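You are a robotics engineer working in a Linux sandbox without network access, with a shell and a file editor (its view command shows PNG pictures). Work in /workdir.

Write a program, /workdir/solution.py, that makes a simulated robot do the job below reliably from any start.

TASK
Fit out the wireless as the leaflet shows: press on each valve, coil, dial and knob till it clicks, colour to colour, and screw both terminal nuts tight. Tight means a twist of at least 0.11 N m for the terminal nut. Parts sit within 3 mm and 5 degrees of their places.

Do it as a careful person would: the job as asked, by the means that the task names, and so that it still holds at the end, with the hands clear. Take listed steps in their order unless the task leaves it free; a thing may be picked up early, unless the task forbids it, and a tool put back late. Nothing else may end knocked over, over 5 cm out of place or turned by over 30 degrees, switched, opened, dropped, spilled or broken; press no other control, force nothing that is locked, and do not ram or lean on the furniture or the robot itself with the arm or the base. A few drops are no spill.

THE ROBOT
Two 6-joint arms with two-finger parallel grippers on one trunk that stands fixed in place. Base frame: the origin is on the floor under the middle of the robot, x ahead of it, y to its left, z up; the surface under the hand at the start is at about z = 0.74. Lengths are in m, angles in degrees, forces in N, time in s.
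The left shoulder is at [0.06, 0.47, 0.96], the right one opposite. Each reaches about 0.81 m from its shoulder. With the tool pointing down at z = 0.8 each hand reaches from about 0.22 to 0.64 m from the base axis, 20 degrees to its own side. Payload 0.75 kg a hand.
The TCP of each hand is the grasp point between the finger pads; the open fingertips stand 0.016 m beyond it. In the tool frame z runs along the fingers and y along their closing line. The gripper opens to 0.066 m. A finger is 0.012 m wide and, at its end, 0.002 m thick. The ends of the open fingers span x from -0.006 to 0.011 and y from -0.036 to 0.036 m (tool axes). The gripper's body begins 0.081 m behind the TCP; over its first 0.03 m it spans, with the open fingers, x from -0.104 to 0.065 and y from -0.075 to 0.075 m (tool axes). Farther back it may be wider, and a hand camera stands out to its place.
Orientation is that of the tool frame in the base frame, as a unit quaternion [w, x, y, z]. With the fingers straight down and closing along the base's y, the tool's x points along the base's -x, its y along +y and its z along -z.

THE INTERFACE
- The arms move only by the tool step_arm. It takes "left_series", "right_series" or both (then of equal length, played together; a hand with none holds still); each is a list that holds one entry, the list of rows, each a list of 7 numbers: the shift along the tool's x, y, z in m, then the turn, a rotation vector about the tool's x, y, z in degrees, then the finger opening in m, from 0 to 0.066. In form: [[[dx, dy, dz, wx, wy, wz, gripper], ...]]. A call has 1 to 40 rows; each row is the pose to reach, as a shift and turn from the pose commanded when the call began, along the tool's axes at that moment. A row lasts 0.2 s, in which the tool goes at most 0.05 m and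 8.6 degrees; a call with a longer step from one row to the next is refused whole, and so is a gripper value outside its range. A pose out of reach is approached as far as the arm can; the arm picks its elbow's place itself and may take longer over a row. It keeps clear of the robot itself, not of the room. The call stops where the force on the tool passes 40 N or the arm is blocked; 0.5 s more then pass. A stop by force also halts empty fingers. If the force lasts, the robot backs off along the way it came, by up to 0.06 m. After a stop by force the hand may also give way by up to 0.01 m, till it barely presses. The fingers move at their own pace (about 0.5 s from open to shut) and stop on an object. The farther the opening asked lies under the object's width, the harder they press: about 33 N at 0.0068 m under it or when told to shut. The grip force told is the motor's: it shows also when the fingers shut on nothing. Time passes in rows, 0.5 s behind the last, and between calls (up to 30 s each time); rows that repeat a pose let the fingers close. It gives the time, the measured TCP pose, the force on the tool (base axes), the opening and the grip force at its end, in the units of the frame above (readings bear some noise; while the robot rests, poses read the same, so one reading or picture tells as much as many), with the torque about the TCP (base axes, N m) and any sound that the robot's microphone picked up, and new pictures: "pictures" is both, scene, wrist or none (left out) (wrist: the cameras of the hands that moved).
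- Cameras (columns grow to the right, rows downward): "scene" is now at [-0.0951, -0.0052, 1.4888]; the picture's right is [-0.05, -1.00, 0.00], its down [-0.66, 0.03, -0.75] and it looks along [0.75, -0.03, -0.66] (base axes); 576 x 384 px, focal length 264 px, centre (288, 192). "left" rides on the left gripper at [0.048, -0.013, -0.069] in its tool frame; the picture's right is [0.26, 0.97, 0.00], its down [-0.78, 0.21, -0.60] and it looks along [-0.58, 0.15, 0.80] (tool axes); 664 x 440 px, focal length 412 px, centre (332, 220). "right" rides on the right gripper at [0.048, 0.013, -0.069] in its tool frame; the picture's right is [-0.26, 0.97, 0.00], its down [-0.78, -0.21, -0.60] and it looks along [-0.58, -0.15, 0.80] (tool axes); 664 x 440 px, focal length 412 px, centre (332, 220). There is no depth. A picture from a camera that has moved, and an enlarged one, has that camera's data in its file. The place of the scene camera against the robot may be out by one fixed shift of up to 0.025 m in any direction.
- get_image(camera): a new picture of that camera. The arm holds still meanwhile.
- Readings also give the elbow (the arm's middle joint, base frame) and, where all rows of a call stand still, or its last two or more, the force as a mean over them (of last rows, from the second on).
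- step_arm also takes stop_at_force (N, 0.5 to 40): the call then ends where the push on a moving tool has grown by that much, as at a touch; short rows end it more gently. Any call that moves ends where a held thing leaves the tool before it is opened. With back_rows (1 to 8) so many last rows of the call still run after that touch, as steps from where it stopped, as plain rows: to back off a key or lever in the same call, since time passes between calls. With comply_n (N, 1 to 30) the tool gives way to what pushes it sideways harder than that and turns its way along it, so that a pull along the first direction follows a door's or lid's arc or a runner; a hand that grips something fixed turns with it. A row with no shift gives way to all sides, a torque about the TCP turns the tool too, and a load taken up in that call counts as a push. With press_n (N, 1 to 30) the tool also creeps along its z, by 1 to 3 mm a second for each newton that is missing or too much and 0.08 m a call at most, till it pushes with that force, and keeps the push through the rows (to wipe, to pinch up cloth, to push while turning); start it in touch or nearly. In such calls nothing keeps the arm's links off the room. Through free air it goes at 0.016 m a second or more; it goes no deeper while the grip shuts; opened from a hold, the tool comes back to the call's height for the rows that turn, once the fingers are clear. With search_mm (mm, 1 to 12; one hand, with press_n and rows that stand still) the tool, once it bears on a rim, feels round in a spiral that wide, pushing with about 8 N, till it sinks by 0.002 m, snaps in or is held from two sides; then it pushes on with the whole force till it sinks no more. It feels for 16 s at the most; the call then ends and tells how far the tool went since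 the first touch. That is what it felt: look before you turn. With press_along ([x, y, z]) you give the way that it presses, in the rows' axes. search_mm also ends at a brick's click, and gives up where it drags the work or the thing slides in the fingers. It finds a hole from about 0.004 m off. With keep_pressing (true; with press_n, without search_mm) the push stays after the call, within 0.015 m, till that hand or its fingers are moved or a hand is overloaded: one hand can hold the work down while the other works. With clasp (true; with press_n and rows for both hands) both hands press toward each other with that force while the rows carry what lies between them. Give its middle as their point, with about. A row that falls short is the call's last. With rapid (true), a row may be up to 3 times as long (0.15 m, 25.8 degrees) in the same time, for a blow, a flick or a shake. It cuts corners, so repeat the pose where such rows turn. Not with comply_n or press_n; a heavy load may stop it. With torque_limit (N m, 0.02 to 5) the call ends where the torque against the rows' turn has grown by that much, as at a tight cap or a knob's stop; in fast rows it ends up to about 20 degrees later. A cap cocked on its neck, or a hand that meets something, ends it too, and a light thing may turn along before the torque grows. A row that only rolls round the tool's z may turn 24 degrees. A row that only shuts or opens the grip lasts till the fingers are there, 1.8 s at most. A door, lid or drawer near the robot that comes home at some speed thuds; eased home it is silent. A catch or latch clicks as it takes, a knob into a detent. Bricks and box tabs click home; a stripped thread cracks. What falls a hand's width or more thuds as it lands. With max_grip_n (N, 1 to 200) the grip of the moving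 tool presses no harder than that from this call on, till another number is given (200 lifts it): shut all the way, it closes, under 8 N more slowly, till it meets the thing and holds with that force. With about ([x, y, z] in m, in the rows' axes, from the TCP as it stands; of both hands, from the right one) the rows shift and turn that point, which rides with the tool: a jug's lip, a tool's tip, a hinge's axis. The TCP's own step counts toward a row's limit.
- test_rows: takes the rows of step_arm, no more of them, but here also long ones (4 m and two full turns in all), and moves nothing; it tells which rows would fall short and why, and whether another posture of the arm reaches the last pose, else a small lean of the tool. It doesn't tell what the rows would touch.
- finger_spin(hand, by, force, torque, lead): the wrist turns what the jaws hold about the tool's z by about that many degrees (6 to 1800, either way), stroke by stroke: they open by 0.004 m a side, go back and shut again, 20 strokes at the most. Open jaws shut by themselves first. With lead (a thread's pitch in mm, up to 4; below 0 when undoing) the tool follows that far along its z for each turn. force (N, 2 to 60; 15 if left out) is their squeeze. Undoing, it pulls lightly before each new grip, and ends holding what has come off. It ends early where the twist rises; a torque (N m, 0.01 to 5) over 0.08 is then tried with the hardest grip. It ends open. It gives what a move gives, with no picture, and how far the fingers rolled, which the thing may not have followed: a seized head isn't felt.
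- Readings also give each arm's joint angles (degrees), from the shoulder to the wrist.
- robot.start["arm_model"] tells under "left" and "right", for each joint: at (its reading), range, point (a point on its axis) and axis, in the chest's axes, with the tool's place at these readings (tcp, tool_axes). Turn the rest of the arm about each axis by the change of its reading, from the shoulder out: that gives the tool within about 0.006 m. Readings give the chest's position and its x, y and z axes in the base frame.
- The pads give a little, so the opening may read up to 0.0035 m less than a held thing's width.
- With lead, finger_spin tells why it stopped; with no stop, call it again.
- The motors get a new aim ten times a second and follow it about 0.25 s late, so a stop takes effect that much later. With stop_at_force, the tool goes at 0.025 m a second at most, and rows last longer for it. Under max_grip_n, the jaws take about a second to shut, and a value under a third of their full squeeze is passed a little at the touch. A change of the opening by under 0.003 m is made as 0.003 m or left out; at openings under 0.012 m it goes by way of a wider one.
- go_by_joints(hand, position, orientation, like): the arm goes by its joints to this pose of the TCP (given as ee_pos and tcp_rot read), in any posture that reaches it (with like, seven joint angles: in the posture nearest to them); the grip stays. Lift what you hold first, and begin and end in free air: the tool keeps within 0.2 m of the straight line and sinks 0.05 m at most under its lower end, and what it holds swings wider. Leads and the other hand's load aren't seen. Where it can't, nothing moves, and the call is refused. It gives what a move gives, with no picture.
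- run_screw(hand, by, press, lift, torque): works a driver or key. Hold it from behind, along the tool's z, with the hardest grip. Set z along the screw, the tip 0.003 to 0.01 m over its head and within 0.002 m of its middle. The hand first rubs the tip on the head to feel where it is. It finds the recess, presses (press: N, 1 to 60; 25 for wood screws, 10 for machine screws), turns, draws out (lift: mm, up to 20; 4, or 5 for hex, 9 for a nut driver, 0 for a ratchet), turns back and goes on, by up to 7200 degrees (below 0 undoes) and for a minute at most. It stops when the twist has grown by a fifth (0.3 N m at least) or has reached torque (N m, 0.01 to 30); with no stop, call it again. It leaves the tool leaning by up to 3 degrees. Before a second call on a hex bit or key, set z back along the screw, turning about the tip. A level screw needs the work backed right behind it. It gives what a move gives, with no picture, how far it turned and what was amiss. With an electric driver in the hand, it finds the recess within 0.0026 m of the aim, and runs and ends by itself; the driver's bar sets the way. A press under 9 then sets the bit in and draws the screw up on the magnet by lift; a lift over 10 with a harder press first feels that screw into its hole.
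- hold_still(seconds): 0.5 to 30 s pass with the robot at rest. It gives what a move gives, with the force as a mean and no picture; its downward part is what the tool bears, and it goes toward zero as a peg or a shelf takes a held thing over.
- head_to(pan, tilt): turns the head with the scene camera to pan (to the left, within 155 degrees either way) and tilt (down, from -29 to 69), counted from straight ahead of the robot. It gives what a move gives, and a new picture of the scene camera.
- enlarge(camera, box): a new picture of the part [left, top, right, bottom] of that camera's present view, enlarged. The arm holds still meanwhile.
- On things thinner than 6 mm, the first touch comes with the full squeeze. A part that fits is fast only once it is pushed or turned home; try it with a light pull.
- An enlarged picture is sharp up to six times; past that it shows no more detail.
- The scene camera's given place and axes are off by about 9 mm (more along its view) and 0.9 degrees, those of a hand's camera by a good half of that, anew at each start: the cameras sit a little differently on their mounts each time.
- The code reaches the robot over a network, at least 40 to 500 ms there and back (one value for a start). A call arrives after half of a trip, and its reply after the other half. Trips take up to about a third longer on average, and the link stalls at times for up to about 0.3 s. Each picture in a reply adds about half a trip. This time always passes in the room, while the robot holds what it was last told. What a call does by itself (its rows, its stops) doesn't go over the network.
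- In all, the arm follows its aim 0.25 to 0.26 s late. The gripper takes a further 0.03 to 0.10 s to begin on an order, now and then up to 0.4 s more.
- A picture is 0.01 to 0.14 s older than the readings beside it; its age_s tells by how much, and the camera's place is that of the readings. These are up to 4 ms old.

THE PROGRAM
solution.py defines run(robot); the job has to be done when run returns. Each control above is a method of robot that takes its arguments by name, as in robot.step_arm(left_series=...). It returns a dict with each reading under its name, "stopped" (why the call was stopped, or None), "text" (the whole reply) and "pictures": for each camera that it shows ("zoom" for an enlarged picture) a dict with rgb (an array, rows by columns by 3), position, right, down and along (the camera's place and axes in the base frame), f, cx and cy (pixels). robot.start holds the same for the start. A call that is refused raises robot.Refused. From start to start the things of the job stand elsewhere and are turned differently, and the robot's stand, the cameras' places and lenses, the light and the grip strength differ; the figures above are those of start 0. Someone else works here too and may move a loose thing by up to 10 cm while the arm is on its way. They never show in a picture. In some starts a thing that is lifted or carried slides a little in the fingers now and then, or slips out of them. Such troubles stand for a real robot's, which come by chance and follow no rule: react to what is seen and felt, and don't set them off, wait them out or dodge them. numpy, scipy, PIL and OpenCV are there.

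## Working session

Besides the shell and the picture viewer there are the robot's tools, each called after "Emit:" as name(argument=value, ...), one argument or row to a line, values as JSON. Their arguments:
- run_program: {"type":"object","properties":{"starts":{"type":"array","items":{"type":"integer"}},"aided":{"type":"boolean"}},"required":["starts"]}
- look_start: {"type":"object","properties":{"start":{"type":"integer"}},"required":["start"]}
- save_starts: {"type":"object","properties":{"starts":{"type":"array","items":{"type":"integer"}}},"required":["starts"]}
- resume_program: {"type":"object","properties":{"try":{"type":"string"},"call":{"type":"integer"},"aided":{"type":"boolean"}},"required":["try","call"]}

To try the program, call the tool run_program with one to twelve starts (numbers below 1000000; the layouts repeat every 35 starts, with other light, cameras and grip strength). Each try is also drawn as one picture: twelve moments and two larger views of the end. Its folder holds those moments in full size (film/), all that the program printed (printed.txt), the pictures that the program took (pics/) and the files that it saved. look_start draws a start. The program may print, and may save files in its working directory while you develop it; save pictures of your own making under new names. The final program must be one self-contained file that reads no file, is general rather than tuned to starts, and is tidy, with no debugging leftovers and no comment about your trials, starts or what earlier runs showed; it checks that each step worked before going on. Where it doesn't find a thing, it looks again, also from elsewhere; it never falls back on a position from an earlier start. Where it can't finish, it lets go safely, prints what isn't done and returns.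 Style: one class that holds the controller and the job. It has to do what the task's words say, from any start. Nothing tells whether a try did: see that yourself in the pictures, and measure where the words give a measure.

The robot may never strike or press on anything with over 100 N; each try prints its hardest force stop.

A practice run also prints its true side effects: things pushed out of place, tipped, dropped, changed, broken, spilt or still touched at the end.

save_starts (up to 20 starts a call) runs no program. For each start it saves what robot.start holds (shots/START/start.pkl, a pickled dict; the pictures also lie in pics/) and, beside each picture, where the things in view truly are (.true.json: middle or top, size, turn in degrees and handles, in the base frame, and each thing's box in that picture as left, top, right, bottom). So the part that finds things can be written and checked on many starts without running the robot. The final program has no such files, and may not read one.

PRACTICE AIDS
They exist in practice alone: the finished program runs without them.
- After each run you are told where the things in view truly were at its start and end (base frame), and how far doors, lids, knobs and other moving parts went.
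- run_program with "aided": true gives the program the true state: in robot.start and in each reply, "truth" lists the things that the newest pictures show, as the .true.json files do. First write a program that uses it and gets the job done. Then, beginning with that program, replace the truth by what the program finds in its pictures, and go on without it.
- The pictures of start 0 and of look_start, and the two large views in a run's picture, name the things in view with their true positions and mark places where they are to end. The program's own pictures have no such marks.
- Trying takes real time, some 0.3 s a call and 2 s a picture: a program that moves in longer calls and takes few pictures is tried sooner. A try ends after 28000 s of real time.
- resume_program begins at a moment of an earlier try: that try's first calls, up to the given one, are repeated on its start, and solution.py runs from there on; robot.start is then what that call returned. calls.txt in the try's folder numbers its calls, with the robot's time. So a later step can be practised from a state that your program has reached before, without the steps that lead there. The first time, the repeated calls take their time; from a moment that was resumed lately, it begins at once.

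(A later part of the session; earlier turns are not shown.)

```bash
cd /workdir; cat dev2.py; cat src/a_arm.py src/b_vis.py src/c_shapes.py
```

```text
import pickle,time,atexit,cv2,traceback
import sol
from sol import *
np.set_printoptions(precision=1,suppress=True,linewidth=200)
D=np.radians
_settle=sol.settle
def settle_noted(view,part,mm,deg):
    r=_settle(view,part,mm,deg)
    if mm in(3,5): Dev.me.note('  S%d'%mm,part.kind.name,*(('%.2f'%r[0],(r[1].t-part.t)*1000) if r else ('NONE',)))
    return r
sol.settle=settle_noted
class Dev(Fitter):
    """logs everything; detail goes to trace.txt, only say() is printed"""
    def __init__(s,robot):
        Dev.me=s; s.log=[]; s.n=0; s.truth=robot.start.get('truth') or []; s.tr=open('trace.txt','w')
        super().__init__(robot)
        atexit.register(s.save)
    def save(s): pickle.dump(s.log,open('log.pkl','wb')); s.tr.flush()
    def snapshot(s):
        k=lambda p:(p.kind.name,*p[1:])
        return dict(state=s.state.copy(),doubt=s.doubt.astype(np.float64).copy(),mount=dict(s.mount),aim=dict(s.aim),astray={h:v.copy() for h,v in s.astray.items()},opening=dict(s.opening),last_seen=dict(s.last_seen),holder=s.holder,held=s.held and k(s.held),loose=[k(p) for p in s.loose],fitted=[PLACES.index(p) for p in s.fitted],tight=[PLACES.index(p) for p in s.tight],origin=s.origin and k(s.origin),calibrated=list(s.calibrated),head=s.head and (s.head.t,s.head.R,s.head.f))
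    def note(s,*a): print(s.n,*a,file=s.tr)
    def say(s,*a): print(s.n,*a); s.note(*a)
    def call(s,name,**k):
        before=s.snapshot()
        r=super().call(name,**k); s.n+=1
        if r.get('truth'): s.truth=r['truth']
        by=[f.name for f in traceback.extract_stack()[:-1] if f.filename.endswith('sol.py')]
        e={a:b for a,b in r.items() if a!='pictures'}; e.update(n=s.n,name=name,args=k,before=before,by=by)
        e['cams']={c:dict(p,rgb=cv2.imencode('.jpg',p['rgb'],[cv2.IMWRITE_JPEG_QUALITY,96,cv2.IMWRITE_JPEG_SAMPLING_FACTOR,cv2.IMWRITE_JPEG_SAMPLING_FACTOR_444])[1]) for c,p in (r.get('pictures') or {}).items()}
        s.log.append(e)
        if name=='step_arm':
            h='left' if 'left_series' in k else 'right'; x=''
            if s.holder==h:
                c=s.carrying(); pl=min(PLACES,key=lambda p:np.linalg.norm(s.on_panel(p).t-c.t)); d=(c.t-s.on_panel(pl).t)*1000
                if np.linalg.norm(d)<45: x='off %s tilt %.1f'%(d,np.degrees(np.arccos(min(1,c.R[2,2]))))
            s.note(h[0],'.'.join(b for b in by if b not in('run','fit','send','call','play')),len(k[h+'_series'][0]),'F',np.array(r[h+'_ft_force']),'Tz',r[h+'_wrist_torque'][2],'w',r[h+'_gripper_width'],x,r.get('heard') or '')
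        if r.get('stopped'): (s.note if 'screw' in by or 'search_mm' in k else s.say)('STOP',by[-4:-1],r['stopped'][:200])
        if any('out of reach' in a for a in r): s.note('SHORT')
        if r.get('heard') and r['heard']!='snap': s.say('heard',r['heard'])
        return r
    def see_wireless(s,c,p):
        f=super().see_wireless(c,p); s.fitnote('  W',c,f); return f
    def see_held(s,c,p):
        f=super().see_held(c,p); s.fitnote('  H',c,f); return f
    def fitnote(s,tag,c,f): s.note(tag,c,*(('%.2f/%d'%(f.agree,f.count),f.shift[:3]*1000,np.degrees(f.shift[3:])) if f else ('NONE',)))
    def look(s,place):
        ok=super().look(place); d=s.carrying().t-s.on_panel(place).t; k=s.thing(place.kind.name,s.carrying().t); w=s.thing('wireless'); x=''
        if k and w: x='true %s tilt %s'%((np.r_[k['centre'][:2],k['foot_top_z'][0]]-np.r_[w['centre'][:2],TABLE])*1000-turn(2,D(w['yaw']))@[*place.at,PANEL],k['tilt'])
        s.note('LOOK',d*1000,'tilt %.1f'%np.degrees(np.arccos(min(1,s.carrying().R[2,2]))),x); return ok
    def set_in(s,place,heading,feel):
        if s.flip and (PLACES.index(place)+s.flip)%2: feel=not feel
        ok=super().set_in(place,heading,feel); s.note('SETIN',place.kind.name.replace(' ','_'),'feel' if feel else 'sight',ok); return ok
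    flip=0
    def seems_gone(s,part):
        r=super().seems_gone(part); s.note('GONE?',r); return r
    def forecast(s,places):
        s.quiet=True; c=super().forecast(places); s.quiet=False; return c
    quiet=False
    def plan(s,place):
        g=super().plan(place)
        if not s.quiet: s.note('PLAN',PLACES.index(place),place.kind.name,g.hand,'lean %.0f cost %.0f'%(np.degrees(g.lean),g.cost),g.part.t*1000,g.goal.t*1000)
        return g
    def fit(s,place):
        super().fit(place); s.note('FITTED',place.kind.name)
    def screw(s,place):
        super().screw(place); s.note('TIGHT')
    def prepare(s):
        if s.n: s.note('PREPARE again')
        super().prepare(); m=s.missing()
        (s.say if m else s.note)('missing',[k.name for k in m])
    def attempt(s,step,*a):
        def wrapped(*a):
            try: step(*a)
            except Exception as e: s.say('MISHAP',type(e).__name__,str(e)[:150]); s.mishaps+=1; s.save(); raise
        if s.mishaps>s.patience: return False
        return super().attempt(wrapped,*a)
    mishaps=0; patience=6
    def run(s):
        todo=[p for p in PLACES if p not in s.fitted or (p.kind is NUT and p not in s.tight)]
        if len(todo)==len(PLACES): super().run()
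        else:
            for p in todo:
                s.attempt(s.finish,p)
        s.say('END fitted',len(s.fitted),'tight',len(s.tight),'t',s.reply['t']); s.save()
    def thing(s,name,near=None):
        c=[t for t in s.truth if name in t['name']]
        if near is not None: c.sort(key=lambda t:np.linalg.norm(np.array(t['centre'])[:2]-np.array(near)[:2]))
        return c[0] if c else None
    def resume(s,run,start,n):
        import glob
        L=pickle.load(open(glob.glob(f'/workdir/runs/{run:03d}_start{start}/log.pkl')[0],'rb')); L={e['n']:e for e in L}; b=L[n+1]['before']
        K={p.kind.name:p.kind for p in PLACES}; P=lambda p:Part(K[p[0]],*p[1:])
        for k in ('state','doubt','mount','aim','astray','opening','last_seen','holder'): setattr(s,k,b[k])
        s.held=b['held'] and P(b['held']); s.loose=[P(p) for p in b['loose']]; s.fitted=[PLACES[i] for i in b['fitted']]; s.tight=[PLACES[i] for i in b['tight']]
        s.origin=b.get('origin') and P(b['origin']); s.calibrated=b.get('calibrated',list(SIDE)); s.ready=True
        s.head=b['head'] and View(None,*b['head'],0,{}); s.n=n
        s.reply=[e for k,e in L.items() if k<=n and 'left_ee_pos' in e][-1]
        s.robot.start['pictures']=pickle.load(open(f'/workdir/shots/{start%35}/start.pkl','rb'))['pictures']
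        return s
"""Fits out the valve wireless in the leaflet's order: nuts, knobs, dials, coils, valves.

Everything is found by fitting outlines to the edges in the pictures. A Kalman filter keeps track of the
arms' joint errors, the hand cameras, the wireless and the part in the hand. Lengths are in metres and
angles in radians, but outlines, pillars and places on the wireless are drawn in millimetres.
"""
from collections import namedtuple
from functools import partial

import cv2
import numpy as np
from scipy.optimize import linear_sum_assignment
from scipy.spatial.distance import cdist
from scipy.spatial.transform import Rotation

# ---------------------------------------------------------------- the arms

TABLE = 0.74
UP = np.array([0.0, 0.0, 1.0])
SIDE = {"left": 1, "right": -1}
OTHER = {"left": "right", "right": "left"}
SHOULDER = {hand: np.array([0.06, 0.47 * side, 0.96]) for hand, side in SIDE.items()}
UPPER_ARM, FOREARM, HAND = np.array([0.05955, 0.0, 0.3]), 0.3, 0.19974
STRAIGHTEST, LOWEST = np.radians(21), np.radians(68.7)
STIFFNESS = np.degrees([2.5, 3.1, 2.8, 0.7, 1.15, np.inf])
SAG = np.radians([0.0, 0.4, 1.9, 0.0, 0.0, 0.0])
LEVEL_MOVES = np.array([[1, 0, 0], [0, 1, 0], [0, 0, 1], [0, 0, 0], [0, -1, -1], [0, 0, 0.0]])
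ROLL = np.eye(6)[5]
WIDEST = 0.066


def turn(axis, angle):
    c, s = np.cos(angle), np.sin(angle)
    i, j = (axis + 1) % 3, (axis + 2) % 3
    R = np.eye(3)
    R[i, i] = R[j, j] = c
    R[j, i], R[i, j] = s, -s
    return R


def exp(v):
    return cv2.Rodrigues(np.array(v, float))[0]


def log(R):
    return Rotation.from_matrix(R).as_rotvec()


def azimuth(v):
    return np.arctan2(v[1], v[0])


def half_turns_off(angle):
    """The angle less the nearest whole number of half turns."""
    return (angle + np.pi / 2) % np.pi - np.pi / 2


def tool_axes(heading, lean):
    """A tool frame that points down, leaning by lean towards heading, with the camera below."""
    return turn(2, heading) @ turn(1, np.pi - lean)


def forward(hand, q):
    """TCP position, tool axes and the 6 x 6 Jacobian at joint angles q."""
    p, R, axes, points = SHOULDER[hand], np.eye(3), [], []
    links = (None, UPPER_ARM, FOREARM * UP, None, None, HAND * UP)
    for axis, angle, link in zip((2, 1, 1, 2, 1, 2), q, links):
        R = R @ turn(axis, angle)
        axes.append(R[:, axis])
        points.append(p)
        if link is not None:
            p = p + R @ link
    return p, R, np.r_[np.cross(axes, p - np.array(points)).T, np.transpose(axes)]


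def carried(lever):
    """Maps a shift and turn at one point to the shift and turn that they bring about at lever from it."""
    M = np.eye(6)
    M[:3, 3:] = np.cross(np.eye(3), lever).T
    return M


def stretch(hand, p, R):
    """How far the wrist is from the shoulder at a tool pose."""
    return np.linalg.norm(p - HAND * R[:, 2] - SHOULDER[hand])


def joint_step(A, miss, q, damping):
    """The least-squares step of the joints that leaves the elbow bent."""
    N, pull = A.T @ A + damping * np.eye(A.shape[1]), A.T @ miss
    if q[2] + np.linalg.solve(N, pull)[2] < STRAIGHTEST:
        N[2, 2] += 1e3
        pull[2] += 1e3 * (STRAIGHTEST - q[2])
    step = np.linalg.solve(N, pull)
    return step / max(1.0, np.abs(step).max() / 0.2)


def seed(hand, p, R):
    """Closed-form joint angles for a tool pose, with the elbow up and the forearm rolled as little as may be."""
    w = p - HAND * R[:, 2] - SHOULDER[hand]
    a, b, crook = np.linalg.norm(UPPER_ARM), FOREARM, np.arctan2(UPPER_ARM[0], UPPER_ARM[2])
    bend = np.arccos(np.clip((w @ w - a * a - b * b) / (2 * a * b), -1, 0.98))
    raised = np.arctan2(np.hypot(w[0], w[1]), w[2]) - np.arctan2(b * np.sin(bend), a + b * np.cos(bend))
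    M = (turn(2, azimuth(w)) @ turn(1, raised + bend)).T @ R
    side = 1.0 if M[0, 2] >= 0 else -1.0
    roll = azimuth(side * M[:, 2]) * min(1.0, np.hypot(M[0, 2], M[1, 2]) / 0.1)
    pitch = side * np.arccos(np.clip(M[2, 2], -1, 1))
    M = (turn(2, roll) @ turn(1, pitch)).T @ M
    return np.array([azimuth(w), raised - crook, bend + crook, roll, pitch, azimuth(M[:, 0])])


def inverse(hand, p, R, tip=np.zeros(3), firm=1.0, near=None):
    """Joint angles that put the point tip of the tool at p and turn the tool to R.

    firm weighs the heading about the vertical, which a round part leaves nearly free.
    """
    q = seed(hand, p - R @ tip, R) if near is None else near.copy()
    forearm_roll, up = q[3], R.T @ UP
    for _ in range(30):
        at, axes, J = forward(hand, q)
        J = carried(axes @ tip) @ J
        level = np.cross(axes @ up, UP)
        spin = log(R @ (exp(level) @ axes).T)[2]
        weights = np.array([1, 1, 1, 0.1, 0.1, 0.03 * firm, 0.001])
        A = np.r_[J, [np.eye(6)[3]]] * weights[:, None]
        miss = np.r_[p - at - axes @ tip, level[:2], spin, forearm_roll - q[3]] * weights
        step = joint_step(A, miss, q, 1e-7)
        q += step
        if np.abs(step).max() < 1e-5:
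            break
    return q


def shifted(hand, q, p):
    """The posture q with its TCP brought to p by waist, shoulder and elbow, while the tool keeps its lean."""
    for _ in range(12):
        at, _, J = forward(hand, q)
        if np.linalg.norm(p - at) < 2e-5:
            break
        q = q + LEVEL_MOVES @ joint_step(J[:3] @ LEVEL_MOVES, p - at, q, 1e-4)
    return q


def between(hand, q0, q1, step):
    """Postures along a straight line of the TCP from q0 to q1, at most step apart."""
    (p0, R0, _), (p1, R1, _) = forward(hand, q0), forward(hand, q1)
    swing = max(np.linalg.norm(log(R1 @ R0.T)), np.abs(q1 - q0).max() * 0.7)
    n = int(max(1, np.ceil(np.linalg.norm(p1 - p0) / step), np.ceil(swing / (3.2 * step))))
    return [shifted(hand, q0 + k * (q1 - q0), p0 + k * (p1 - p0)) for k in np.arange(1, n + 1) / n]


def sag(hand, q):
    """How far the arm's weight draws each joint from where it is told to be."""
    return -SAG * forward(hand, q)[2][2]


def friction(hand, q):
    """By how much each joint's aim has to lead it before it moves, backward and forward."""
    reach = np.linalg.norm((forward(hand, q)[0] - SHOULDER[hand])[:2])
    return np.radians([[-0.2, -1.94 * reach, -0.48, -0.15, -0.24, -0.12], [0.2, reach, 0.42, 0.15, 0.24, 0.12]])


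def leading(hand, last, aim, path):
    """The aims that draw the joints along a path from the posture last, each leading its joint by the friction."""
    lead, aims = aim - last, []
    for q in path:
        low, high = friction(hand, q)
        lead = np.clip(np.clip(lead, low, high) + (q - last) * (high - low) / np.radians(0.12), low, high)
        aims.append(q + lead)
        last = q
    return aims


def lattice(xs, ys, zs):
    return np.array(np.meshgrid(xs, ys, zs)).reshape(3, -1).T


def hand_points(hand, opening):
    """Points on the skin of the hand, in the tool frame."""
    finger = [lattice(np.linspace(-1.5 - 0.37 * d, 8.3 + 0.2 * d, 3), [0.1 * d, min(2 + 0.44 * d, 36)], [16 - d])
              for d in (0, 8, 17, 27, 38, 50, 64, 80)]
    finger = np.vstack(finger) + [0, opening * 500, 0]
    rail = lattice([-35, -13, 9, 30], np.linspace(-76, 76, 9), [-81, -112])
    camera = lattice([45, 65], -SIDE[hand] * np.array([5, 24]), [-70, -92])
    bracket = lattice([-104, -70], [-25, 0, 25], [-81, -125])
    wrist = lattice([-36, 0, 36], [-36, 0, 36], [-140, -170, -200, -235])
    return np.vstack([finger, finger * [1, -1, 1], rail, camera, bracket, wrist]) / 1000


# ---------------------------------------------------------------- fitting outlines to pictures

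View = namedtuple("View", "rgb t R f c fields")
Fit = namedtuple("Fit", "t R shift weight agree count")
MOUNT = {hand: (np.array([0.0478, -0.0129 * side, -0.0693]),
                np.array([[0.2558 * side, -0.7758, -0.5767], [0.9667, 0.2055 * side, 0.1524 * side], [0.0, -0.5965, 0.8026]]))
         for hand, side in SIDE.items()}
WIDE, NARROW = (12, 8, 5, 4, 4), (5, 4, 4)
LIGHT, DARK, ANY = (0.33, 0.33, 0.33), (-0.33, -0.33, -0.33), (0, 0, 0)


def view_of(picture, t=None, R=None):
    if t is None:
        t, R = np.array(picture["position"]), np.transpose([picture["right"], picture["down"], picture["along"]])
    U, _, V = np.linalg.svd(R)
    rgb = cv2.GaussianBlur(np.asarray(picture["rgb"], np.float32), (0, 0), 0.8)
    return View(rgb, t, U @ V, picture["f"], np.array([picture["cx"], picture["cy"]]) - 0.5, {})


def project(view, points):
    seen = (points - view.t) @ view.R
    return view.c + view.f * seen[..., :2] / np.maximum(seen[..., 2:], 1e-3)


def inside(view, pixels, margin=0):
    return ((pixels > 3 - margin) & (pixels < np.array(view.rgb.shape[1::-1]) - 4 + margin)).all(-1)


def sample(view, pixels):
< truncated lines 319-392 >
...)
    a, b, c = slope[:, :-2], slope[:, 1:-1], slope[:, 2:]
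    peak = (b > a) & (b >= c) & (b > 1.5)
    offsets = k[2:-2] + np.where(peak, 0.5 * (a - c) / np.minimum(a - 2 * b + c, -1e-6), 0)
    return offsets, peak * b**2 / (b**2 + 25) * (b / np.maximum(b.max(1, keepdims=True), 1e-3)) ** 2


def align(sights, t0, R0, doubt, start=np.zeros(6), spans=WIDE):
    """Fit a thing's pose to its edges in (view, outline) pairs; doubt is the covariance of its shift and turn."""
    x, firm = start, np.linalg.inv(doubt)
    for span in spans:
        t, R, found = t0 + x[:3], exp(x[3:]) @ R0, []
        for view, outline in sights:
            points, pixels, normals, colours = edges_in(view, outline, t, R)
            if len(points):
                found.append((leverage(view, points, pixels, normals, t), *colour_steps(view, pixels, normals, colours, span)))
        if not found:
            return Fit(t0, R0, np.zeros(6), np.zeros((6, 6)), 0.0, 0)
        J, offsets, weights = map(np.concatenate, zip(*found))
        step = np.zeros(6)
        for width in np.geomspace(span / 2, max(span / 6, 0.9), 8):
            share = weights * np.exp(-0.5 * ((offsets - (J @ step)[:, None]) / width) ** 2)
            total = share.sum(1)
            w = total / (total + 0.15)
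            weight = J.T @ (J * w[:, None]) / width**2
            pull = J.T @ (w * (share * offsets).sum(1) / (total + 1e-9)) / width**2
            step = np.linalg.solve(weight + firm, pull - firm @ x)
        x = x + step
    return Fit(t0 + x[:3], exp(x[3:]) @ R0, x, weight, w.mean(), len(w))


def locate(view, outline, t, R, doubt, least):
    """Fit a thing's pose from as far off as its doubt allows; gives None unless that many of its points fit."""
    points, pixels, normals, _ = edges_in(view, outline, t, R)
    if len(points) < least:
        return None
    J = leverage(view, points, pixels, normals, t)
    blur = np.sqrt(((J @ doubt) * J).sum(1).mean())
    fits = [align([(view, outline)], t, R, doubt, spans=spans) for spans in (WIDE, NARROW)]
    if blur > 3:
        roll = np.r_[np.cross(view.R[:, 2], t - points.mean(0)), view.R[:, 2]]
        wide = min(4.0, 2 * np.degrees(np.sqrt(roll[3:] @ doubt[3:, 3:] @ roll[3:])) // 1.5)
        trials = np.outer(np.radians(1.5) * np.arange(-wide, wide + 1), roll)
        fits.append(align([(view, outline)], t, R, doubt, vote(view, outline, t, R, doubt, min(96, 2.5 * blur), trials)[1], WIDE[1:]))
    fits = [fit for fit in fits if fit.count >= least and fit.shift @ np.linalg.solve(doubt, fit.shift) < max(12, fit.count / 4)]
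    return max(fits, key=lambda fit: fit.agree * fit.count**0.25, default=None)


# ---------------------------------------------------------------- what the things look like
# An outline is a table of edge points: place, tangent, the way inward, and the colour that rises inward.

RED, YELLOW, GREEN, BLUE = (1, -0.5, -0.5), (0.5, 0.5, -1), (-0.7, 1, -0.3), (-0.8, -0.2, 1)
ORANGE, PURPLE, BRASS, WOOD = (0.8, 0, -0.8), (0.3, -1, 0.7), (0.7, 0.3, -1), (1, -0.4, -0.6)
AXIS = (0, 0)
PANEL = 56.0
COLUMNS = (-35, 23, 81, 139)
SOCKETS = {colour: (x, 62) for colour, x in zip((RED, YELLOW, GREEN, BLUE), COLUMNS)}
PATCHES = {ORANGE: (-148, 62), PURPLE: (-96, 62)}
KNOB_SPINDLES = [(x, 10) for x in COLUMNS]
DIAL_SPINDLES = [(-45, -48), (-128, -48)]
POSTS = [(60, -60), (135, -60)]


def line(a, b, inward, colour, n):
    a, b = np.array(a, float), np.array(b, float)
    points = a + np.outer(np.arange(n) + 0.5, b - a) / n
    return np.c_[points, np.tile([*(b - a) / np.linalg.norm(b - a), *inward, *colour], (n, 1))]


def arc(centre, z, r, colour, n, middle=0.0, half=np.pi):
    a = middle + half * ((2 * np.arange(n) + 1) / n - 1)
    out = np.c_[np.cos(a), np.sin(a), 0 * a]
    return np.c_[[*centre, z] + r * out, np.cross(UP, out), -out, np.tile(colour, (n, 1))]


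def near_arc(centre, z, r, eye, colour, n, half=1.3):
    return arc(centre, z, r, colour, n, azimuth(eye[:2] - centre), half)


def far_arc(centre, z, r, eye, colour, n, half=np.pi / 2):
    return arc(centre, z, r, colour, n, azimuth(centre - eye[:2]), half)


def flanks(centre, r0, z0, r1, z1, eye, colour, n):
    """The two lines along which an upright cone or cylinder is seen against its ground."""
    away, slope = eye - [*centre, z0], (r1 - r0) / (z1 - z0)
    half = np.arccos(np.clip((r0 + slope * away[2]) / (np.hypot(*away[:2]) + 1e-6), -1, 1))
    outs = [turn(2, azimuth(away) + a)[:, 0] for a in (half, -half)]
    return np.vstack([line([*centre, z0] + r0 * e, [*centre, z1] + r1 * e, -e, colour, n) for e in outs])


def unhidden(table, eye, pillars):
    """The edge points that no pillar (x, y, radius, foot, top) hides from the eye."""
    x, y, r, foot, top = np.transpose(pillars)[..., None]
    sight = eye - table[:, :3]
    low, high = np.sort(np.clip((np.array([foot, top]) - table[:, 2]) / (sight[:, 2] + 1e-9), 0, 1), axis=0)
    dx, dy = table[:, 0] - x, table[:, 1] - y
    k = np.clip(-(dx * sight[:, 0] + dy * sight[:, 1]) / ((sight[:, :2] ** 2).sum(1) + 1e-9), low, high)
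    return table[~((np.hypot(dx + k * sight[:, 0], dy + k * sight[:, 1]) < r) & (high > low)).any(0)]


def wireless_outline(eye, pillars=()):
    edges, pillars = [], list(pillars)
    for colour, at in SOCKETS.items():
        edges += [arc(at, PANEL, 24.63, colour, 36), arc(at, PANEL + 11, 15.33, DARK, 28),
                  far_arc(at, PANEL + 11, 18, eye, LIGHT, 12)]
        pillars.append((*at, 17.4, PANEL, PANEL + 10.4))
    for at in KNOB_SPINDLES + DIAL_SPINDLES:
        edges += [flanks(at, 2.8, PANEL + 1, 2.8, PANEL + 9, eye, BRASS, 4), far_arc(at, PANEL + 13, 1.7, eye, BRASS, 3, 1.0)]
        pillars.append((*at, 2.4, PANEL, PANEL + 10))
    for at in POSTS:
        edges += [far_arc(at, PANEL + 3.85, 8.66, eye, BRASS, 12), far_arc(at, PANEL + 17.1, 2, eye, BRASS, 3, 1.0),
                  flanks(at, 2.9, PANEL + 10, 2.9, PANEL + 15, eye, BRASS, 3)]
        pillars.append((*at, 2.6, PANEL, PANEL + 15))
    for s in (1, -1):
        for colour, (x, y) in PATCHES.items():
            edges += [line([x + s * 13.7, y - 24, PANEL], [x + s * 13.7, y + 24, PANEL], [-s, 0, 0], colour, 10),
                      line([x - 13.5, y + s * 24.2, PANEL], [x + 13.5, y + s * 24.2, PANEL], [0, -s, 0], colour, 7)]
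            pillars.append((x, y + s * 9.5, 2.5, PANEL, PANEL + 12))
        zx, zy = PANEL - 3.8 * (s * eye[:2] > (168, 93))
        edges += [line([s * 167.7, -92, zx], [s * 167.7, 92, zx], [s, 0, 0], WOOD, 24),
                  line([-167, s * 92.6, zy], [167, s * 92.6, zy], [0, s, 0], WOOD, 40)]
        if s * eye[0] > 180:
            edges.append(line([s * 178.2, -98, 2.8], [s * 178.2, 98, 2.8], [s, 0, 0], LIGHT, 20))
        if s * eye[1] > 105:
            edges.append(line([-173, s * 103.6, 2.8], [173, s * 103.6, 2.8], [0, s, 0], LIGHT, 30))
    return unhidden(np.vstack(edges), eye, pillars)


def knob_outline(eye):
    return np.vstack([arc(AXIS, 19.2, 7.87, BRASS, 40), near_arc(AXIS, 0.4, 12.55, eye, ANY, 14),
                      far_arc(AXIS, 18.6, 12.25, eye, ANY, 20, 1.4), flanks(AXIS, 12.8, 1.5, 12.8, 17.5, eye, ANY, 4)])


def nut_outline(eye):
    collar = np.vstack([near_arc(AXIS, 0.3, 8.7, eye, ANY, 22), flanks(AXIS, 8.6, 0.8, 8.6, 4.5, eye, ANY, 3)])
    return np.vstack([arc(AXIS, 15.9, 3.12, DARK, 24), near_arc(AXIS, 7, 12.85, eye, ANY, 14),
                      near_arc(AXIS, 15.9, 12.2, eye, ANY, 14), far_arc(AXIS, 15.4, 12.4, eye, ANY, 20, 1.4),
                      flanks(AXIS, 12.85, 8, 12.85, 14.5, eye, ANY, 4), unhidden(collar, eye, [(0, 0, 12.3, 7.3, 16)])])


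def dial_outline(eye):
    edges = [arc(AXIS, 24.1, 10.36, BRASS, 40), near_arc(AXIS, 0.8, 28.2, eye, ANY, 30, np.pi / 2),
             far_arc(AXIS, 1.6, 28.2, eye, ANY, 24), far_arc(AXIS, 23.4, 16.2, eye, ANY, 14, 1.0)]
    return unhidden(np.vstack(edges), eye, [(0, 0, 15, 3, 22)])


def valve_outline(colour, eye):
    edges = [flanks(AXIS, 14.85, 3, 14.85, 28, eye, colour, 14), flanks(AXIS, 7.5, 47, 7.5, 64, eye, DARK, 8),
             flanks(AXIS, 14.45, 38, 19.05, 56, eye, ANY, 8)]
    if eye[2] > 8:
        edges.append(near_arc(AXIS, 1.7, 14.75, eye, colour, 20))
    if eye[2] > 38:
        edges += [far_arc(AXIS, 29.9, 14.8, eye, colour, 16, 1.3), near_arc(AXIS, 29.9, 14.8, eye, ANY, 14, 1.2)]
    return unhidden(np.vstack(edges), eye, [(0, 0, 6.8, 44, 70), (0, 0, 2.5, 30, 44)])


def coil_outline(colour, radius, eye):
    """A wound disc across x, upright on a dark block."""
    swing, middle = turn(1, np.pi / 2), np.array([0, 0, 16.6 + radius])
    seen = (eye - middle) @ swing
    if abs(seen[2]) > 12:
        near, r = np.sign(seen[2]), radius - 0.35
        disc = [far_arc(AXIS, near * 8.5, r, seen, colour, 24, 1.4), near_arc(AXIS, -near * 8.5, r, seen, colour, 24, 1.4),
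                arc(AXIS, near * 9.95, 9.65, -np.array(colour), 16)]
    else:
        disc = [near_arc(AXIS, s * 10, radius - 2, seen, colour, 16, 1.0) for s in (1, -1)]
        for s, rim in zip((1, -1), disc):
            rim[:, 6:9] = 0, 0, -s
    disc = np.vstack(disc + [flanks(AXIS, radius, -7, radius, 7, seen, colour, 6)])
    disc[:, :9] = (disc[:, :9].reshape(-1, 3, 3) @ swing.T).reshape(-1, 9)
    disc[:, :3] += middle
    corners = np.array([[1, 1, 1], [-1, 1, 1], [-1, -1, 1], [1, -1, 1]]) * [9.7, 17.9, 0.4]
    sides = list(zip(corners, np.roll(corners, -1, 0)))
    front = [(eye - a) @ np.cross(b - a, UP) > 0 for a, b in sides]
    block = [line(a, b, UP, ANY, 8) for (a, b), shown in zip(sides, front) if shown]
    block += [line(a + UP, a + 12 * UP, -a * [1, 1, 0], ANY, 6) for k, a in enumerate(corners) if front[k] != front[k - 1]]
    return np.vstack([disc[disc[:, 2] > 19], *block])


def finger_outline(opening, eye):
    finger = np.vstack([line([8.2, 0.1, 16.1], [-0.2, -0.2, 15.6], [0, 1, 0], DARK, 8),
                        line([-2.2, 0.0, 13.6], [-18.1, 4.3, -29.4], [0, 1, 0], DARK, 16),
                        line([8.65, 2.0, 14.2], [15.25, 16.5, -18.8], [-1, 0, 0], DARK, 16)])
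    finger[:, 1] += opening * 500
    return np.vstack([finger, finger * [1, -1, 1, 1, -1, 1, 1, -1, 1, 1, 1, 1]])


def finger_hulls(opening):
    wedge = [[-2.5, -0.8, 16.5], [9.5, -0.8, 17], [9.5, 2.5, 17], [-29, 6, -55], [16.5, 18, -20], [-29, 42, -55]]
    root = [[16.5, 18, -20], [17.5, 30, -27], [17.5, 50, -35], [10, 50, -50], [-29, 6, -55], [-29, 50, -55]]
    return [(np.array(corners) + [0, opening * 500, 0]) * [1, s, 1] / 1000 for corners in (wedge, root) for s in (1, -1)]


# A kind of part: its outline; its body as pillars (y, radius, top); a ring on it (radius, height) and that ring's
# tint against the table (lighter, redder, bluer); its height and width at the grip; and how high over the panel it
# stands when it meets its place and when it is home. Coils are flat; valves are tall, and sink into their places.
Kind = namedtuple("Kind", "name outline pillars ring tint grip width meets home flat tall", defaults=[False, False])
Part = namedtuple("Part", "kind t R")
Place = namedtuple("Place", "kind at")

NUT = Kind("terminal nut", nut_outline, ((0, 13, 16),), (12.5, 11), (-0.68, 0.21, -0.72), 0.0125, 0.025, 0.017, 0.004)
KNOB = Kind("knob", knob_outline, ((0, 13, 19),), (10.3, 19), (0.48, -0.14, 0.23), 0.013, 0.025, 0.0135, 0.0005)
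DIAL = Kind("dial", dial_outline, ((0, 17, 24), (0, 28.5, 5)), (16.5, 14), (-1.25, 0.33, -0.26), 0.017, 0.032, 0.0135, 0.0005)
COILS = {colour: Kind(name + " coil", partial(coil_outline, colour, r), tuple((y, 11, 16 + 2 * r) for y in np.linspace(10 - r, r - 10, 4)),
                      (6, 16 + 1.63 * r), tint, 0.02 + r / 1000, 0.019, 0.012, 0.0, True)
         for name, colour, r, tint in (("purple", PURPLE, 22, (-0.35, 0.17, 0.79)), ("orange", ORANGE, 29, (-0.38, 0.38, -0.58)))}
VALVES = {colour: Kind(name + " valve", partial(valve_outline, colour), ((0, 19.5, 88),), (15, 14), tint, 0.06, 0.036, 0.011, 0.0, tall=True)
          for name, colour, tint in (("red", RED, (-0.85, 0.89, -0.36)), ("yellow", YELLOW, (-0.42, 0.05, -0.98)),
                                     ("green", GREEN, (-0.78, -0.62, 0.04)), ("blue", BLUE, (-0.6, -0.46, 1.0)))}
LEAFLET = ([Place(NUT, at) for at in POSTS],
           [Place(KNOB, at) for at in KNOB_SPINDLES],
           [Place(DIAL, at) for at in DIAL_SPINDLES],
           [Place(kind, PATCHES[colour]) for colour, kind in COILS.items()],
           [Place(kind, SOCKETS[colour]) for colour, kind in VALVES.items()])
PLACES = [place for step in LEAFLET for place in step]


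def body_of(kind):
    """Points round a part, in its own frame."""
    ring = np.array([turn(2, a)[:, 0] for a in np.arange(8) * np.pi / 4]) * 1.08
    return np.vstack([[0, y, z] + r * ring for y, r, top in kind.pillars for z in (0, top)]) / 1000


def likeness(view, kind, feet, table):
    """How well the colours fit a part of that kind that stands at each of these points."""
    (r, z), towards = kind.ring, azimuth((view.t - feet).T)[:, None] + [-0.9, -0.45, 0, 0.45, 0.9]
    ring = feet[:, None] + np.stack([r * np.cos(towards), r * np.sin(towards), z + 0 * towards], 2) / 1000
    pixels = project(view, ring)
    tint = np.log((sample(view, pixels) + 12) / (table + 12)) @ np.transpose([LIGHT, (1, -1, 0), (-0.5, -0.5, 1)])
    match = np.exp(-0.5 * (((tint - kind.tint) / [0.33, 0.17, 0.25]) ** 2).sum(2))
    return (np.nan_to_num(match) * inside(view, pixels)).mean(1)


def settle(view, part, mm, degrees):
    """Fit a standing part from a guess that is so far out; gives how well it fits and the part, or None if it is out of view."""
    kind, t, R = part
    whole = len(kind.outline((view.t - t) @ R * 1000))
    doubt = spread([mm, mm, 2], [0.4, 0.4, min(degrees, 15) if kind.flat else 0.01])
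    turns = np.arange(-(degrees // 15), degrees // 15 + 1) * np.radians(15) if kind.flat else [0]
    reach = min(96, 2.5 * mm / 1000 * view.f / np.linalg.norm(t - view.t))
    fit = align([(view, kind.outline)], t, R, doubt, vote(view, kind.outline, t, R, doubt, reach, np.outer(turns, ROLL))[1], (5, 4, 3, 3))
    if fit.count > 0.55 * whole:
        return fit.agree, Part(kind, fit.t, turn(2, azimuth(fit.R[:, 0])))


def spot(view, kinds, feet):
    """The parts of these kinds that seem to stand at any of these points, each with its score."""
    table, found = np.nanmedian(sample(view, project(view, feet[feet[:, 2] == feet[:, 2].min()][::40])), axis=0), []
    for kind in kinds:
        match = np.concatenate([likeness(view, kind, chunk, table) for chunk in np.array_split(feet, 4)])
        for _ in range(25):
            t = feet[match.argmax()]
            if match.max() < 0.35:
                break
            match[np.linalg.norm(feet - t, axis=1) < 0.02] = 0
            agree, part = settle(view, Part(kind, t, turn(2, -np.pi / 2)), 8, 90) or (0, None)
            if agree > 0.63 and (alike := likeness(view, kind, part.t[None], table)[0]) > 0.2:
                found.append((agree + 0.15 * alike, part))
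    return found
```

```bash
cd /workdir; sed -n 25,110p src/b_vis.py; cat src/d_motion.py
```

```text
def inside(view, pixels, margin=0):
    return ((pixels > 3 - margin) & (pixels < np.array(view.rgb.shape[1::-1]) - 4 + margin)).all(-1)


def sample(view, pixels):
    x, y = np.float32(pixels).reshape(-1, pixels.shape[-2], 2).transpose(2, 0, 1)
    return cv2.remap(view.rgb, x, y, cv2.INTER_LINEAR, borderMode=cv2.BORDER_REPLICATE).reshape(*pixels.shape[:-1], 3)


def blinded(view, hulls):
    """The view without what lies behind each of these clouds of points."""
    rgb = view.rgb.copy()
    for points in hulls:
        points = points[(points - view.t) @ view.R[:, 2] > 0.01]
        if len(points) > 2:
            cv2.fillConvexPoly(rgb, cv2.convexHull(np.int32(project(view, points))), (np.nan,) * 3)
    return view._replace(rgb=rgb, fields={})


def spread(mm, degrees):
    """The covariance of a shift and a turn."""
    return np.diag(np.r_[np.ones(3) * mm / 1000, np.ones(3) * np.radians(degrees)] ** 2)


def edges_in(view, outline, t, R, margin=0):
    """Points, pixels, inward normals and colours of the outline of a thing at t, R, as far as the view shows it."""
    table = outline((view.t - t) @ R * 1000)
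    points = t + table[:, :3] @ R.T / 1000
    pixels = project(view, points)
    along, inward = (project(view, points + table[:, k:k + 3] @ R.T * 1e-4) - pixels for k in (3, 6))
    normals = along[:, ::-1] * [-1, 1] / (np.linalg.norm(along, axis=1)[:, None] + 1e-12)
    normals *= np.sign((normals * inward).sum(1))[:, None]
    seen = inside(view, pixels, margin)
    if not margin:
        seen[seen] = np.isfinite(view.rgb[pixels[seen, 1].astype(int), pixels[seen, 0].astype(int), 0])
    return points[seen], pixels[seen], normals[seen], table[seen, 9:]


def leverage(view, points, pixels, normals, t):
    """How far each edge point goes along its normal as the thing shifts, and as it turns about t."""
    push = np.transpose([((project(view, points + e * 1e-5) - pixels) * normals).sum(1) for e in np.eye(3)]) * 1e5
    return np.c_[push, np.cross(points - t, push)]


def slope_field(view, colour, cell):
    """The ways in which a colour rises across the picture, at every cell-th pixel and within a blank border."""
    if (colour, cell) not in view.fields:
        level = cv2.GaussianBlur(view.rgb @ np.float32(colour if any(colour) else LIGHT), (0, 0), cell * 0.7)
        slopes = np.nan_to_num(np.stack(np.gradient(level[::cell, ::cell], axis=(1, 0)), 2))
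        slopes /= np.linalg.norm(slopes, axis=2)[..., None] + 5
        view.fields[colour, cell] = np.pad(slopes, [(100, 100), (100, 100), (0, 0)])
    return view.fields[colour, cell]


def vote(view, outline, t, R, doubt, reach, trials=np.zeros((1, 6))):
    """Slide the outline over the picture by up to reach pixels; gives the votes for the best shift and turn, and that."""
    cell = int(max(2, np.ceil(reach / 24)))
    r, best = int(np.ceil(reach / cell)), (0.0, np.zeros(6))
    for x in trials:
        points, pixels, normals, colours = edges_in(view, outline, t + x[:3], exp(x[3:]) @ R, r * cell)
        votes = np.zeros((2 * r + 1, 2 * r + 1), np.float32)
        corners = np.round(pixels / cell).astype(int) + 100 - r
        for (u, v), normal, colour in zip(corners, np.float32(normals), map(tuple, colours)):
            match = slope_field(view, colour, cell)[v:v + 2 * r + 1, u:u + 2 * r + 1] @ normal
            match = np.maximum(match, 0 if any(colour) else -match)
            votes += match * match * match
        if votes.max() > best[0]:
            slide = np.array(np.unravel_index(votes.argmax(), votes.shape)[::-1]) - r
            J = leverage(view, points, pixels, normals, t + x[:3]) / cell
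            best = votes.max(), x + np.linalg.solve(J.T @ J + np.linalg.inv(doubt), J.T @ (normals @ slide))
    return best


def colour_steps(view, pixels, normals, colours, span):
    """Offsets and weights of the steps in colour within span pixels to either side of each edge point."""
    k = np.arange(-span - 2, span + 3)
    profile = sample(view, pixels[:, None] + k[:, None] * normals[:, None])
    change = np.nan_to_num(profile[:, 2:] - profile[:, :-2]) / 2
    slope = np.where(colours.any(1)[:, None], (change * colours[:, None]).sum(2), np.linalg.norm(change, axis=2) / 2)
    a, b, c = slope[:, :-2], slope[:, 1:-1], slope[:, 2:]
    peak = (b > a) & (b >= c) & (b > 1.5)
    offsets = k[2:-2] + np.where(peak, 0.5 * (a - c) / np.minimum(a - 2 * b + c, -1e-6), 0)
    return offsets, peak * b**2 / (b**2 + 25) * (b / np.maximum(b.max(1, keepdims=True), 1e-3)) ** 2


def align(sights, t0, R0, doubt, start=np.zeros(6), spans=WIDE):
# ---------------------------------------------------------------- the controller and the job

OFFSET, PLAY, CAMERA = ({hand: slice(k + 18 * i, k + 6 + 18 * i) for i, hand in enumerate(SIDE)} for k in (0, 6, 12))
WIRELESS, IN_HAND, HEAD, STATES = slice(36, 39), slice(39, 45), slice(45, 51), 51
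PLAY_SIZE = np.radians([0.15, 0.15, 0.2, 0.4, 0.6, 0.3])
BACKLASH = np.radians([0.7, -0.7, 1.4, -1.4, 2.1, -2.1])
PINCH = np.array([0.002, 0.0, 0.008])
FOOTPRINT = np.array([0.18, 0.105])
SEARCH = lattice(range(-8, 9), range(-8, 9), range(-22, 23))
PUSHES = (0.0005, 0.003, 0.008)
STROKE, TIGHT = np.radians(270), 0.3
LEANS = np.radians(np.arange(0, 79, 3))
Grasp = namedtuple("Grasp", "cost hand part lean heading goal turned")


def best_apart(options, margin):
    """Of options (cost, bearing, pose), the cheapest poses whose bearings lie apart, and within a margin of the least cost."""
    chosen = []
    for cost, bearing, pose in sorted(options, key=lambda option: option[0]):
        if cost < np.inf and all(abs(bearing - other) > 0.5 and cost < least + margin for least, other, _ in chosen):
            chosen.append((cost, bearing, pose))
    return [pose for _, _, pose in chosen]


class Fitter:
    def __init__(self, robot):
        self.robot = robot
        self.reply = robot.start
        self.aim = {hand: self.joints(hand) + self.lead(hand) for hand in SIDE}
        self.astray = {hand: np.zeros(6) for hand in SIDE}
        self.opening = {hand: WIDEST for hand in SIDE}
        self.last_seen = dict(self.aim)
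        self.mount = dict(MOUNT)
        arm = np.r_[np.radians([1.2, 1.0, 1.2, 2.5, 2.5, 2.5]), PLAY_SIZE, [0.0007] * 3, np.radians([0.3] * 3)]
        self.state = np.zeros(STATES)
        self.state[WIRELESS] = 0.56, 0.0, -np.pi / 2
        self.doubt = np.diag(np.r_[arm, arm, np.zeros(15)] ** 2)
        self.doubt[HEAD, HEAD] = spread(14, 0.7)
        self.head = None
        self.holder = self.held = self.origin = None
        self.loose, self.fitted, self.tight, self.calibrated = [], [], [], []
        self.wary = {hand: 0 * LEANS for hand in SIDE}
        self.clicks = 0
        self.ready = False

    # ------------------------------------------------------------ moving

    def call(self, name, **args):
        reply = getattr(self.robot, name)(**args)
        if "left_ee_pos" in reply:
            self.reply = reply
        heard = str(reply.get("heard"))
        self.clicks += ("snap" in heard or "click" in heard) - ("pop" in heard)
        return reply

    def joints(self, hand):
        """The motors' angles, sharpened by the finer reading of the tool's place."""
        q = np.radians(self.reply[hand + "_joint angles"])[[0, 1, 3, 4, 5, 6]]
        q[[0, 3, 5]] *= -SIDE[hand]
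        p, _, J = forward(hand, q)
        return q + J[:3].T @ np.linalg.solve(J[:3] @ J[:3].T + 0.005 * np.eye(3), self.reply[hand + "_ee_pos"] - p)

    def lead(self, hand):
        """How far the motors' aims lie from the joints, told by the force readings of a hand that touches nothing."""
        _, R, J = forward(hand, self.joints(hand))
        wrench = np.r_[self.reply[hand + "_ft_force"], self.reply[hand + "_wrist_torque"]]
        return -wrench @ carried(-HAND * R[:, 2]) @ J / STIFFNESS

    def joint_errors(self, hand):
        return self.state[OFFSET[hand]] + self.state[PLAY[hand]]

    def posture(self, hand):
        return self.joints(hand) + self.joint_errors(hand)

    def pose(self, hand):
        return forward(hand, self.posture(hand))[:2]

    def width(self, hand):
        return self.reply[hand + "_gripper_width"]

    def play(self, hand, rows, aim, **options):
        """Play rows of shifts and turns that end at a joint aim."""
        rows = [[*row, self.opening[hand]] for row in np.round(np.array(rows) * [1, 1, 1, *[180 / np.pi] * 3], 5).tolist()]
        reply = self.call("step_arm", **{hand + "_series": [rows]}, **options)
        q, reply["short"] = self.joints(hand), any("out of reach" in key for key in reply)
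        if reply["short"] or reply["stopped"]:
            aim, self.astray[hand] = q + sag(hand, q), np.zeros(6)
        self.aim[hand] = aim if abs(aim[3] - q[3]) < 0.1 else inverse(hand, *forward(hand, aim)[:2], near=q)
        return reply

    def send(self, hand, aims, **options):
        """Go through a list of joint aims, with more rows where a step would be too long."""
        steps = [self.aim[hand]]
        for q in aims:
            (p0, R0, _), (p1, R1, _) = forward(hand, steps[-1]), forward(hand, q)
            n = int(max(np.linalg.norm(p1 - p0) / 0.042, np.linalg.norm(log(R0.T @ R1)) / 0.12)) + 1
            steps += list(np.linspace(steps[-1], q, n + 1)[1:])
        for k in range(1, len(steps), 20):
            (p0, R0, _), *poses = (forward(hand, q - sag(hand, q)) for q in [self.aim[hand], *steps[k:k + 20]])
            reply = self.play(hand, [np.r_[R0.T @ (p - p0), log(R0.T @ R)] for p, R, _ in poses], steps[k:k + 20][-1], **options)
            if reply["short"] or reply["stopped"]:
                break
        return reply

    def hop(self, hand, aim):
        """Go a short way by the joints, which also works with a straight wrist."""
        (p, R, _), side = forward(hand, aim - sag(hand, aim)), -SIDE[hand]
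        like = np.insert(np.degrees(aim) * [side, 1, 1, side, 1, side], 2, 0)
        self.call("go_by_joints", hand=hand, position=p.tolist(), like=like.tolist(),
                  orientation=np.roll(Rotation.from_matrix(R).as_quat(), 1).tolist())
        self.aim[hand] = inverse(hand, *forward(hand, aim)[:2], near=self.joints(hand))

    def move(self, hand, *goals, step=0.03):
        """Go through postures in straight lines; where the arm falls short with a straight wrist, hop past that place."""
        errors = self.joint_errors(hand)
        path = np.array([q - errors for a, b in zip((self.posture(hand), *goals), goals) for q in between(hand, a, b, step)])
        for _ in range(4):
            reply = self.send(hand, leading(hand, self.joints(hand), self.aim[hand], path))
            if reply["stopped"] or not reply["short"]:
                break
            path = path[min(np.linalg.norm((path - self.joints(hand))[:, :3], axis=1).argmin() + 2, len(path) - 1):]
            if abs(self.joints(hand)[4]) < 0.12:
                self.hop(hand, path[0])
        if reply["stopped"] or reply["short"]:
            self.check_grip()
            raise RuntimeError(f"the {hand} hand does not get where it is to go")
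        astray = self.joints(hand) + np.clip(self.lead(hand), *1.3 * friction(hand, path[-1])) - self.aim[hand]
        self.aim[hand], self.astray[hand] = self.aim[hand] + 0.25 * astray, 0.75 * astray

    def nudge(self, hand, tip, target, touch=False):
        """Bring a point of the tool to a target close by.

        The arm takes turns only coarsely, so this looks for the plain shift that drags the joints there through their friction.
        """
        q, (p, R, J), (aim_p, aim_R, aim_J) = self.joints(hand), forward(hand, self.posture(hand)), forward(hand, self.aim[hand])
        winding = np.linalg.solve(aim_J.T @ aim_J + 1e-5 * np.eye(6), aim_J[:3].T)
        (low, high), effect = friction(hand, q), (carried(R @ tip) @ J)[:3]
        shift = way = target - p - R @ tip
        for cell in (0.001, 0.0002, 0.00005):
            shifts = shift + cell * SEARCH
            lead = self.aim[hand] + self.astray[hand] - q + shifts @ winding.T
            miss = (lead - np.clip(lead, low, high)) @ effect.T - way
            shift = shifts[(miss**2 @ [1, 1, 0.3] + (shifts - way) ** 2 @ [0.015, 0.015, 0.002]).argmin()]
        n = int(np.linalg.norm(shift) / 0.003) + 2
        rows = np.outer(np.arange(1, n + 1) / n, np.r_[shift @ aim_R, 0, 0, 0])
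        if not self.play(hand, rows, inverse(hand, aim_p + shift, aim_R, near=self.aim[hand]))["stopped"] and not touch:
            moved = self.joints(hand) - q
            lead = np.select([moved > 0.002, moved < -0.002], [high, low], np.clip(self.lead(hand), low, high))
            self.astray[hand] += 0.6 * (self.joints(hand) + lead - self.aim[hand] - self.astray[hand])

    def roll(self, hand, by, **options):
        n = int(abs(by) / 0.4) + 1
        return self.play(hand, np.outer(np.arange(1, n + 1) / n, ROLL * by), self.aim[hand] + ROLL * by, **options)

    def set_fingers(self, hand, opening, **options):
        self.opening[hand] = float(min(opening, WIDEST))
        return self.play(hand, np.zeros((3, 6)), self.aim[hand], **options)

    def push(self, hand, point, newtons):
        """Bear down that much harder at a point, by winding up each joint with the torque that it takes."""
        p, _, J = forward(hand, self.posture(hand))
        wind = (carried(point - p) @ J)[2] * -newtons / STIFFNESS
        return self.send(hand, [self.aim[hand] + wind * k for k in (1 / 3, 2 / 3, 1, 1)])

    def feel(self, hand):
        """Bear down lightly and feel round for the way in."""
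        down = (-UP @ self.pose(hand)[1]).tolist()
        if not self.play(hand, np.zeros((3, 6)), self.aim[hand], press_n=8, search_mm=3, press_along=down)["stopped"]:
            self.aim[hand], self.astray[hand] = self.joints(hand) + self.lead(hand), np.zeros(6)

    def ease(self, hand, share=1.0):
        """Take that share of the push off the joints."""
        back = self.joints(hand) + friction(hand, self.aim[hand]).mean(0) - self.astray[hand] - self.aim[hand]
        return self.send(hand, [self.aim[hand] + back * share * k for k in (1 / 3, 2 / 3, 1)])

    # ------------------------------------------------------------ keeping clear

    def wireless(self):
        x, y, heading = self.state[WIRELESS]
        return np.array([x, y, TABLE]), turn(2, heading)

    def on_panel(self, place, height=0.0):
        """A part of the place's kind, upright at that height over the place."""
        t, R = self.wireless()
        return Part(place.kind, t + R @ [*place.at, PANEL] / 1000 + height * UP, R)

    def pillars(self, but=None):
        """All that stands on the table and the panel, but for one part or place, as rows of x, y, radius, foot, top."""
        parts = [part for part in self.loose if part is not but]
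        parts += [self.on_panel(place, place.kind.home) for place in self.fitted if place is not but]
        rows = [[*(t + R[:, 1] * y / 1000)[:2], r / 1000, t[2], t[2] + top / 1000] for kind, t, R in parts for y, r, top in kind.pillars]
        for place in PLACES:
            if place not in self.fitted and place is not but:
                t = self.on_panel(place).t
                rows.append([*t[:2], 0.018 if place.kind.tall else 0.01, t[2], t[2] + place.kind.meets])
        return np.array(rows).reshape(-1, 5)

    def clearance(self, points, pillars, slack=0.0):
        """The least gap between the points and anything; slack lets each come nearer to what lies flat under it."""
        t, R = self.wireless()
        z = points[:, 2] - TABLE
        chassis = np.maximum((np.abs((points - t) @ R[:, :2]) - FOOTPRINT).max(1), z + slack - PANEL / 1000)
        trunk = np.maximum(points[:, 0] - 0.21, z - 0.1)
        aside = np.hypot(points[:, :1] - pillars[:, 0], points[:, 1:2] - pillars[:, 1]) - pillars[:, 2]
        return min(gaps.min() for gaps in (z + slack, chassis, trunk, np.maximum(aside, points[:, 2:] - pillars[:, 4])))

    def room(self, points, pillars):
        """The least gap, seen from above, between the points and the wireless or a pillar."""
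        t, R = self.wireless()
        aside = np.hypot(points[:, :1] - pillars[:, 0], points[:, 1:2] - pillars[:, 1]) - pillars[:, 2]
        return min(aside.min(), (np.abs((points - t) @ R[:, :2]) - FOOTPRINT).max(1).min())

    def skin(self, hand):
        """Points round the hand and what it holds, in the tool frame."""
        points = hand_points(hand, self.width(hand))
        if self.holder == hand:
            kind, t, R = self.in_hand()
            points = np.vstack([points, t + body_of(kind) @ R.T])
        return points

    def travel(self, hand, goal):
        """Go to a posture: straight up as far as it takes to clear everything, across, and straight down."""
        ends = [(q, forward(hand, q)[0]) for q in (self.posture(hand), goal)]
        points, pillars = self.skin(hand), self.pillars()
        for height in min(p[2] for _, p in ends) + np.arange(0, 0.25, 0.015):
            stops = [shifted(hand, q, np.r_[p[:2], max(p[2], height)]) for q, p in ends]
            poses = (forward(hand, q) for q in stops[:1] + between(hand, *stops, 0.025))
            if all(self.clearance(p + points @ R.T, pillars) > 0.022 for p, R, _ in poses):
                break
        way = [q for q, (_, p) in zip(stops, ends) if p[2] < height]
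        self.move(hand, *way, goal)

    def park(self, hand):
        home = np.array([0.35, 0.42 * SIDE[hand], 1.0])
        if np.linalg.norm(self.pose(hand)[0] - home) > 0.03:
            self.travel(hand, inverse(hand, home, tool_axes(0, 0.15)))

    def park_both(self):
        for hand in sorted(SIDE, key=lambda hand: -self.pose(hand)[0][2]):
            self.park(hand)
```

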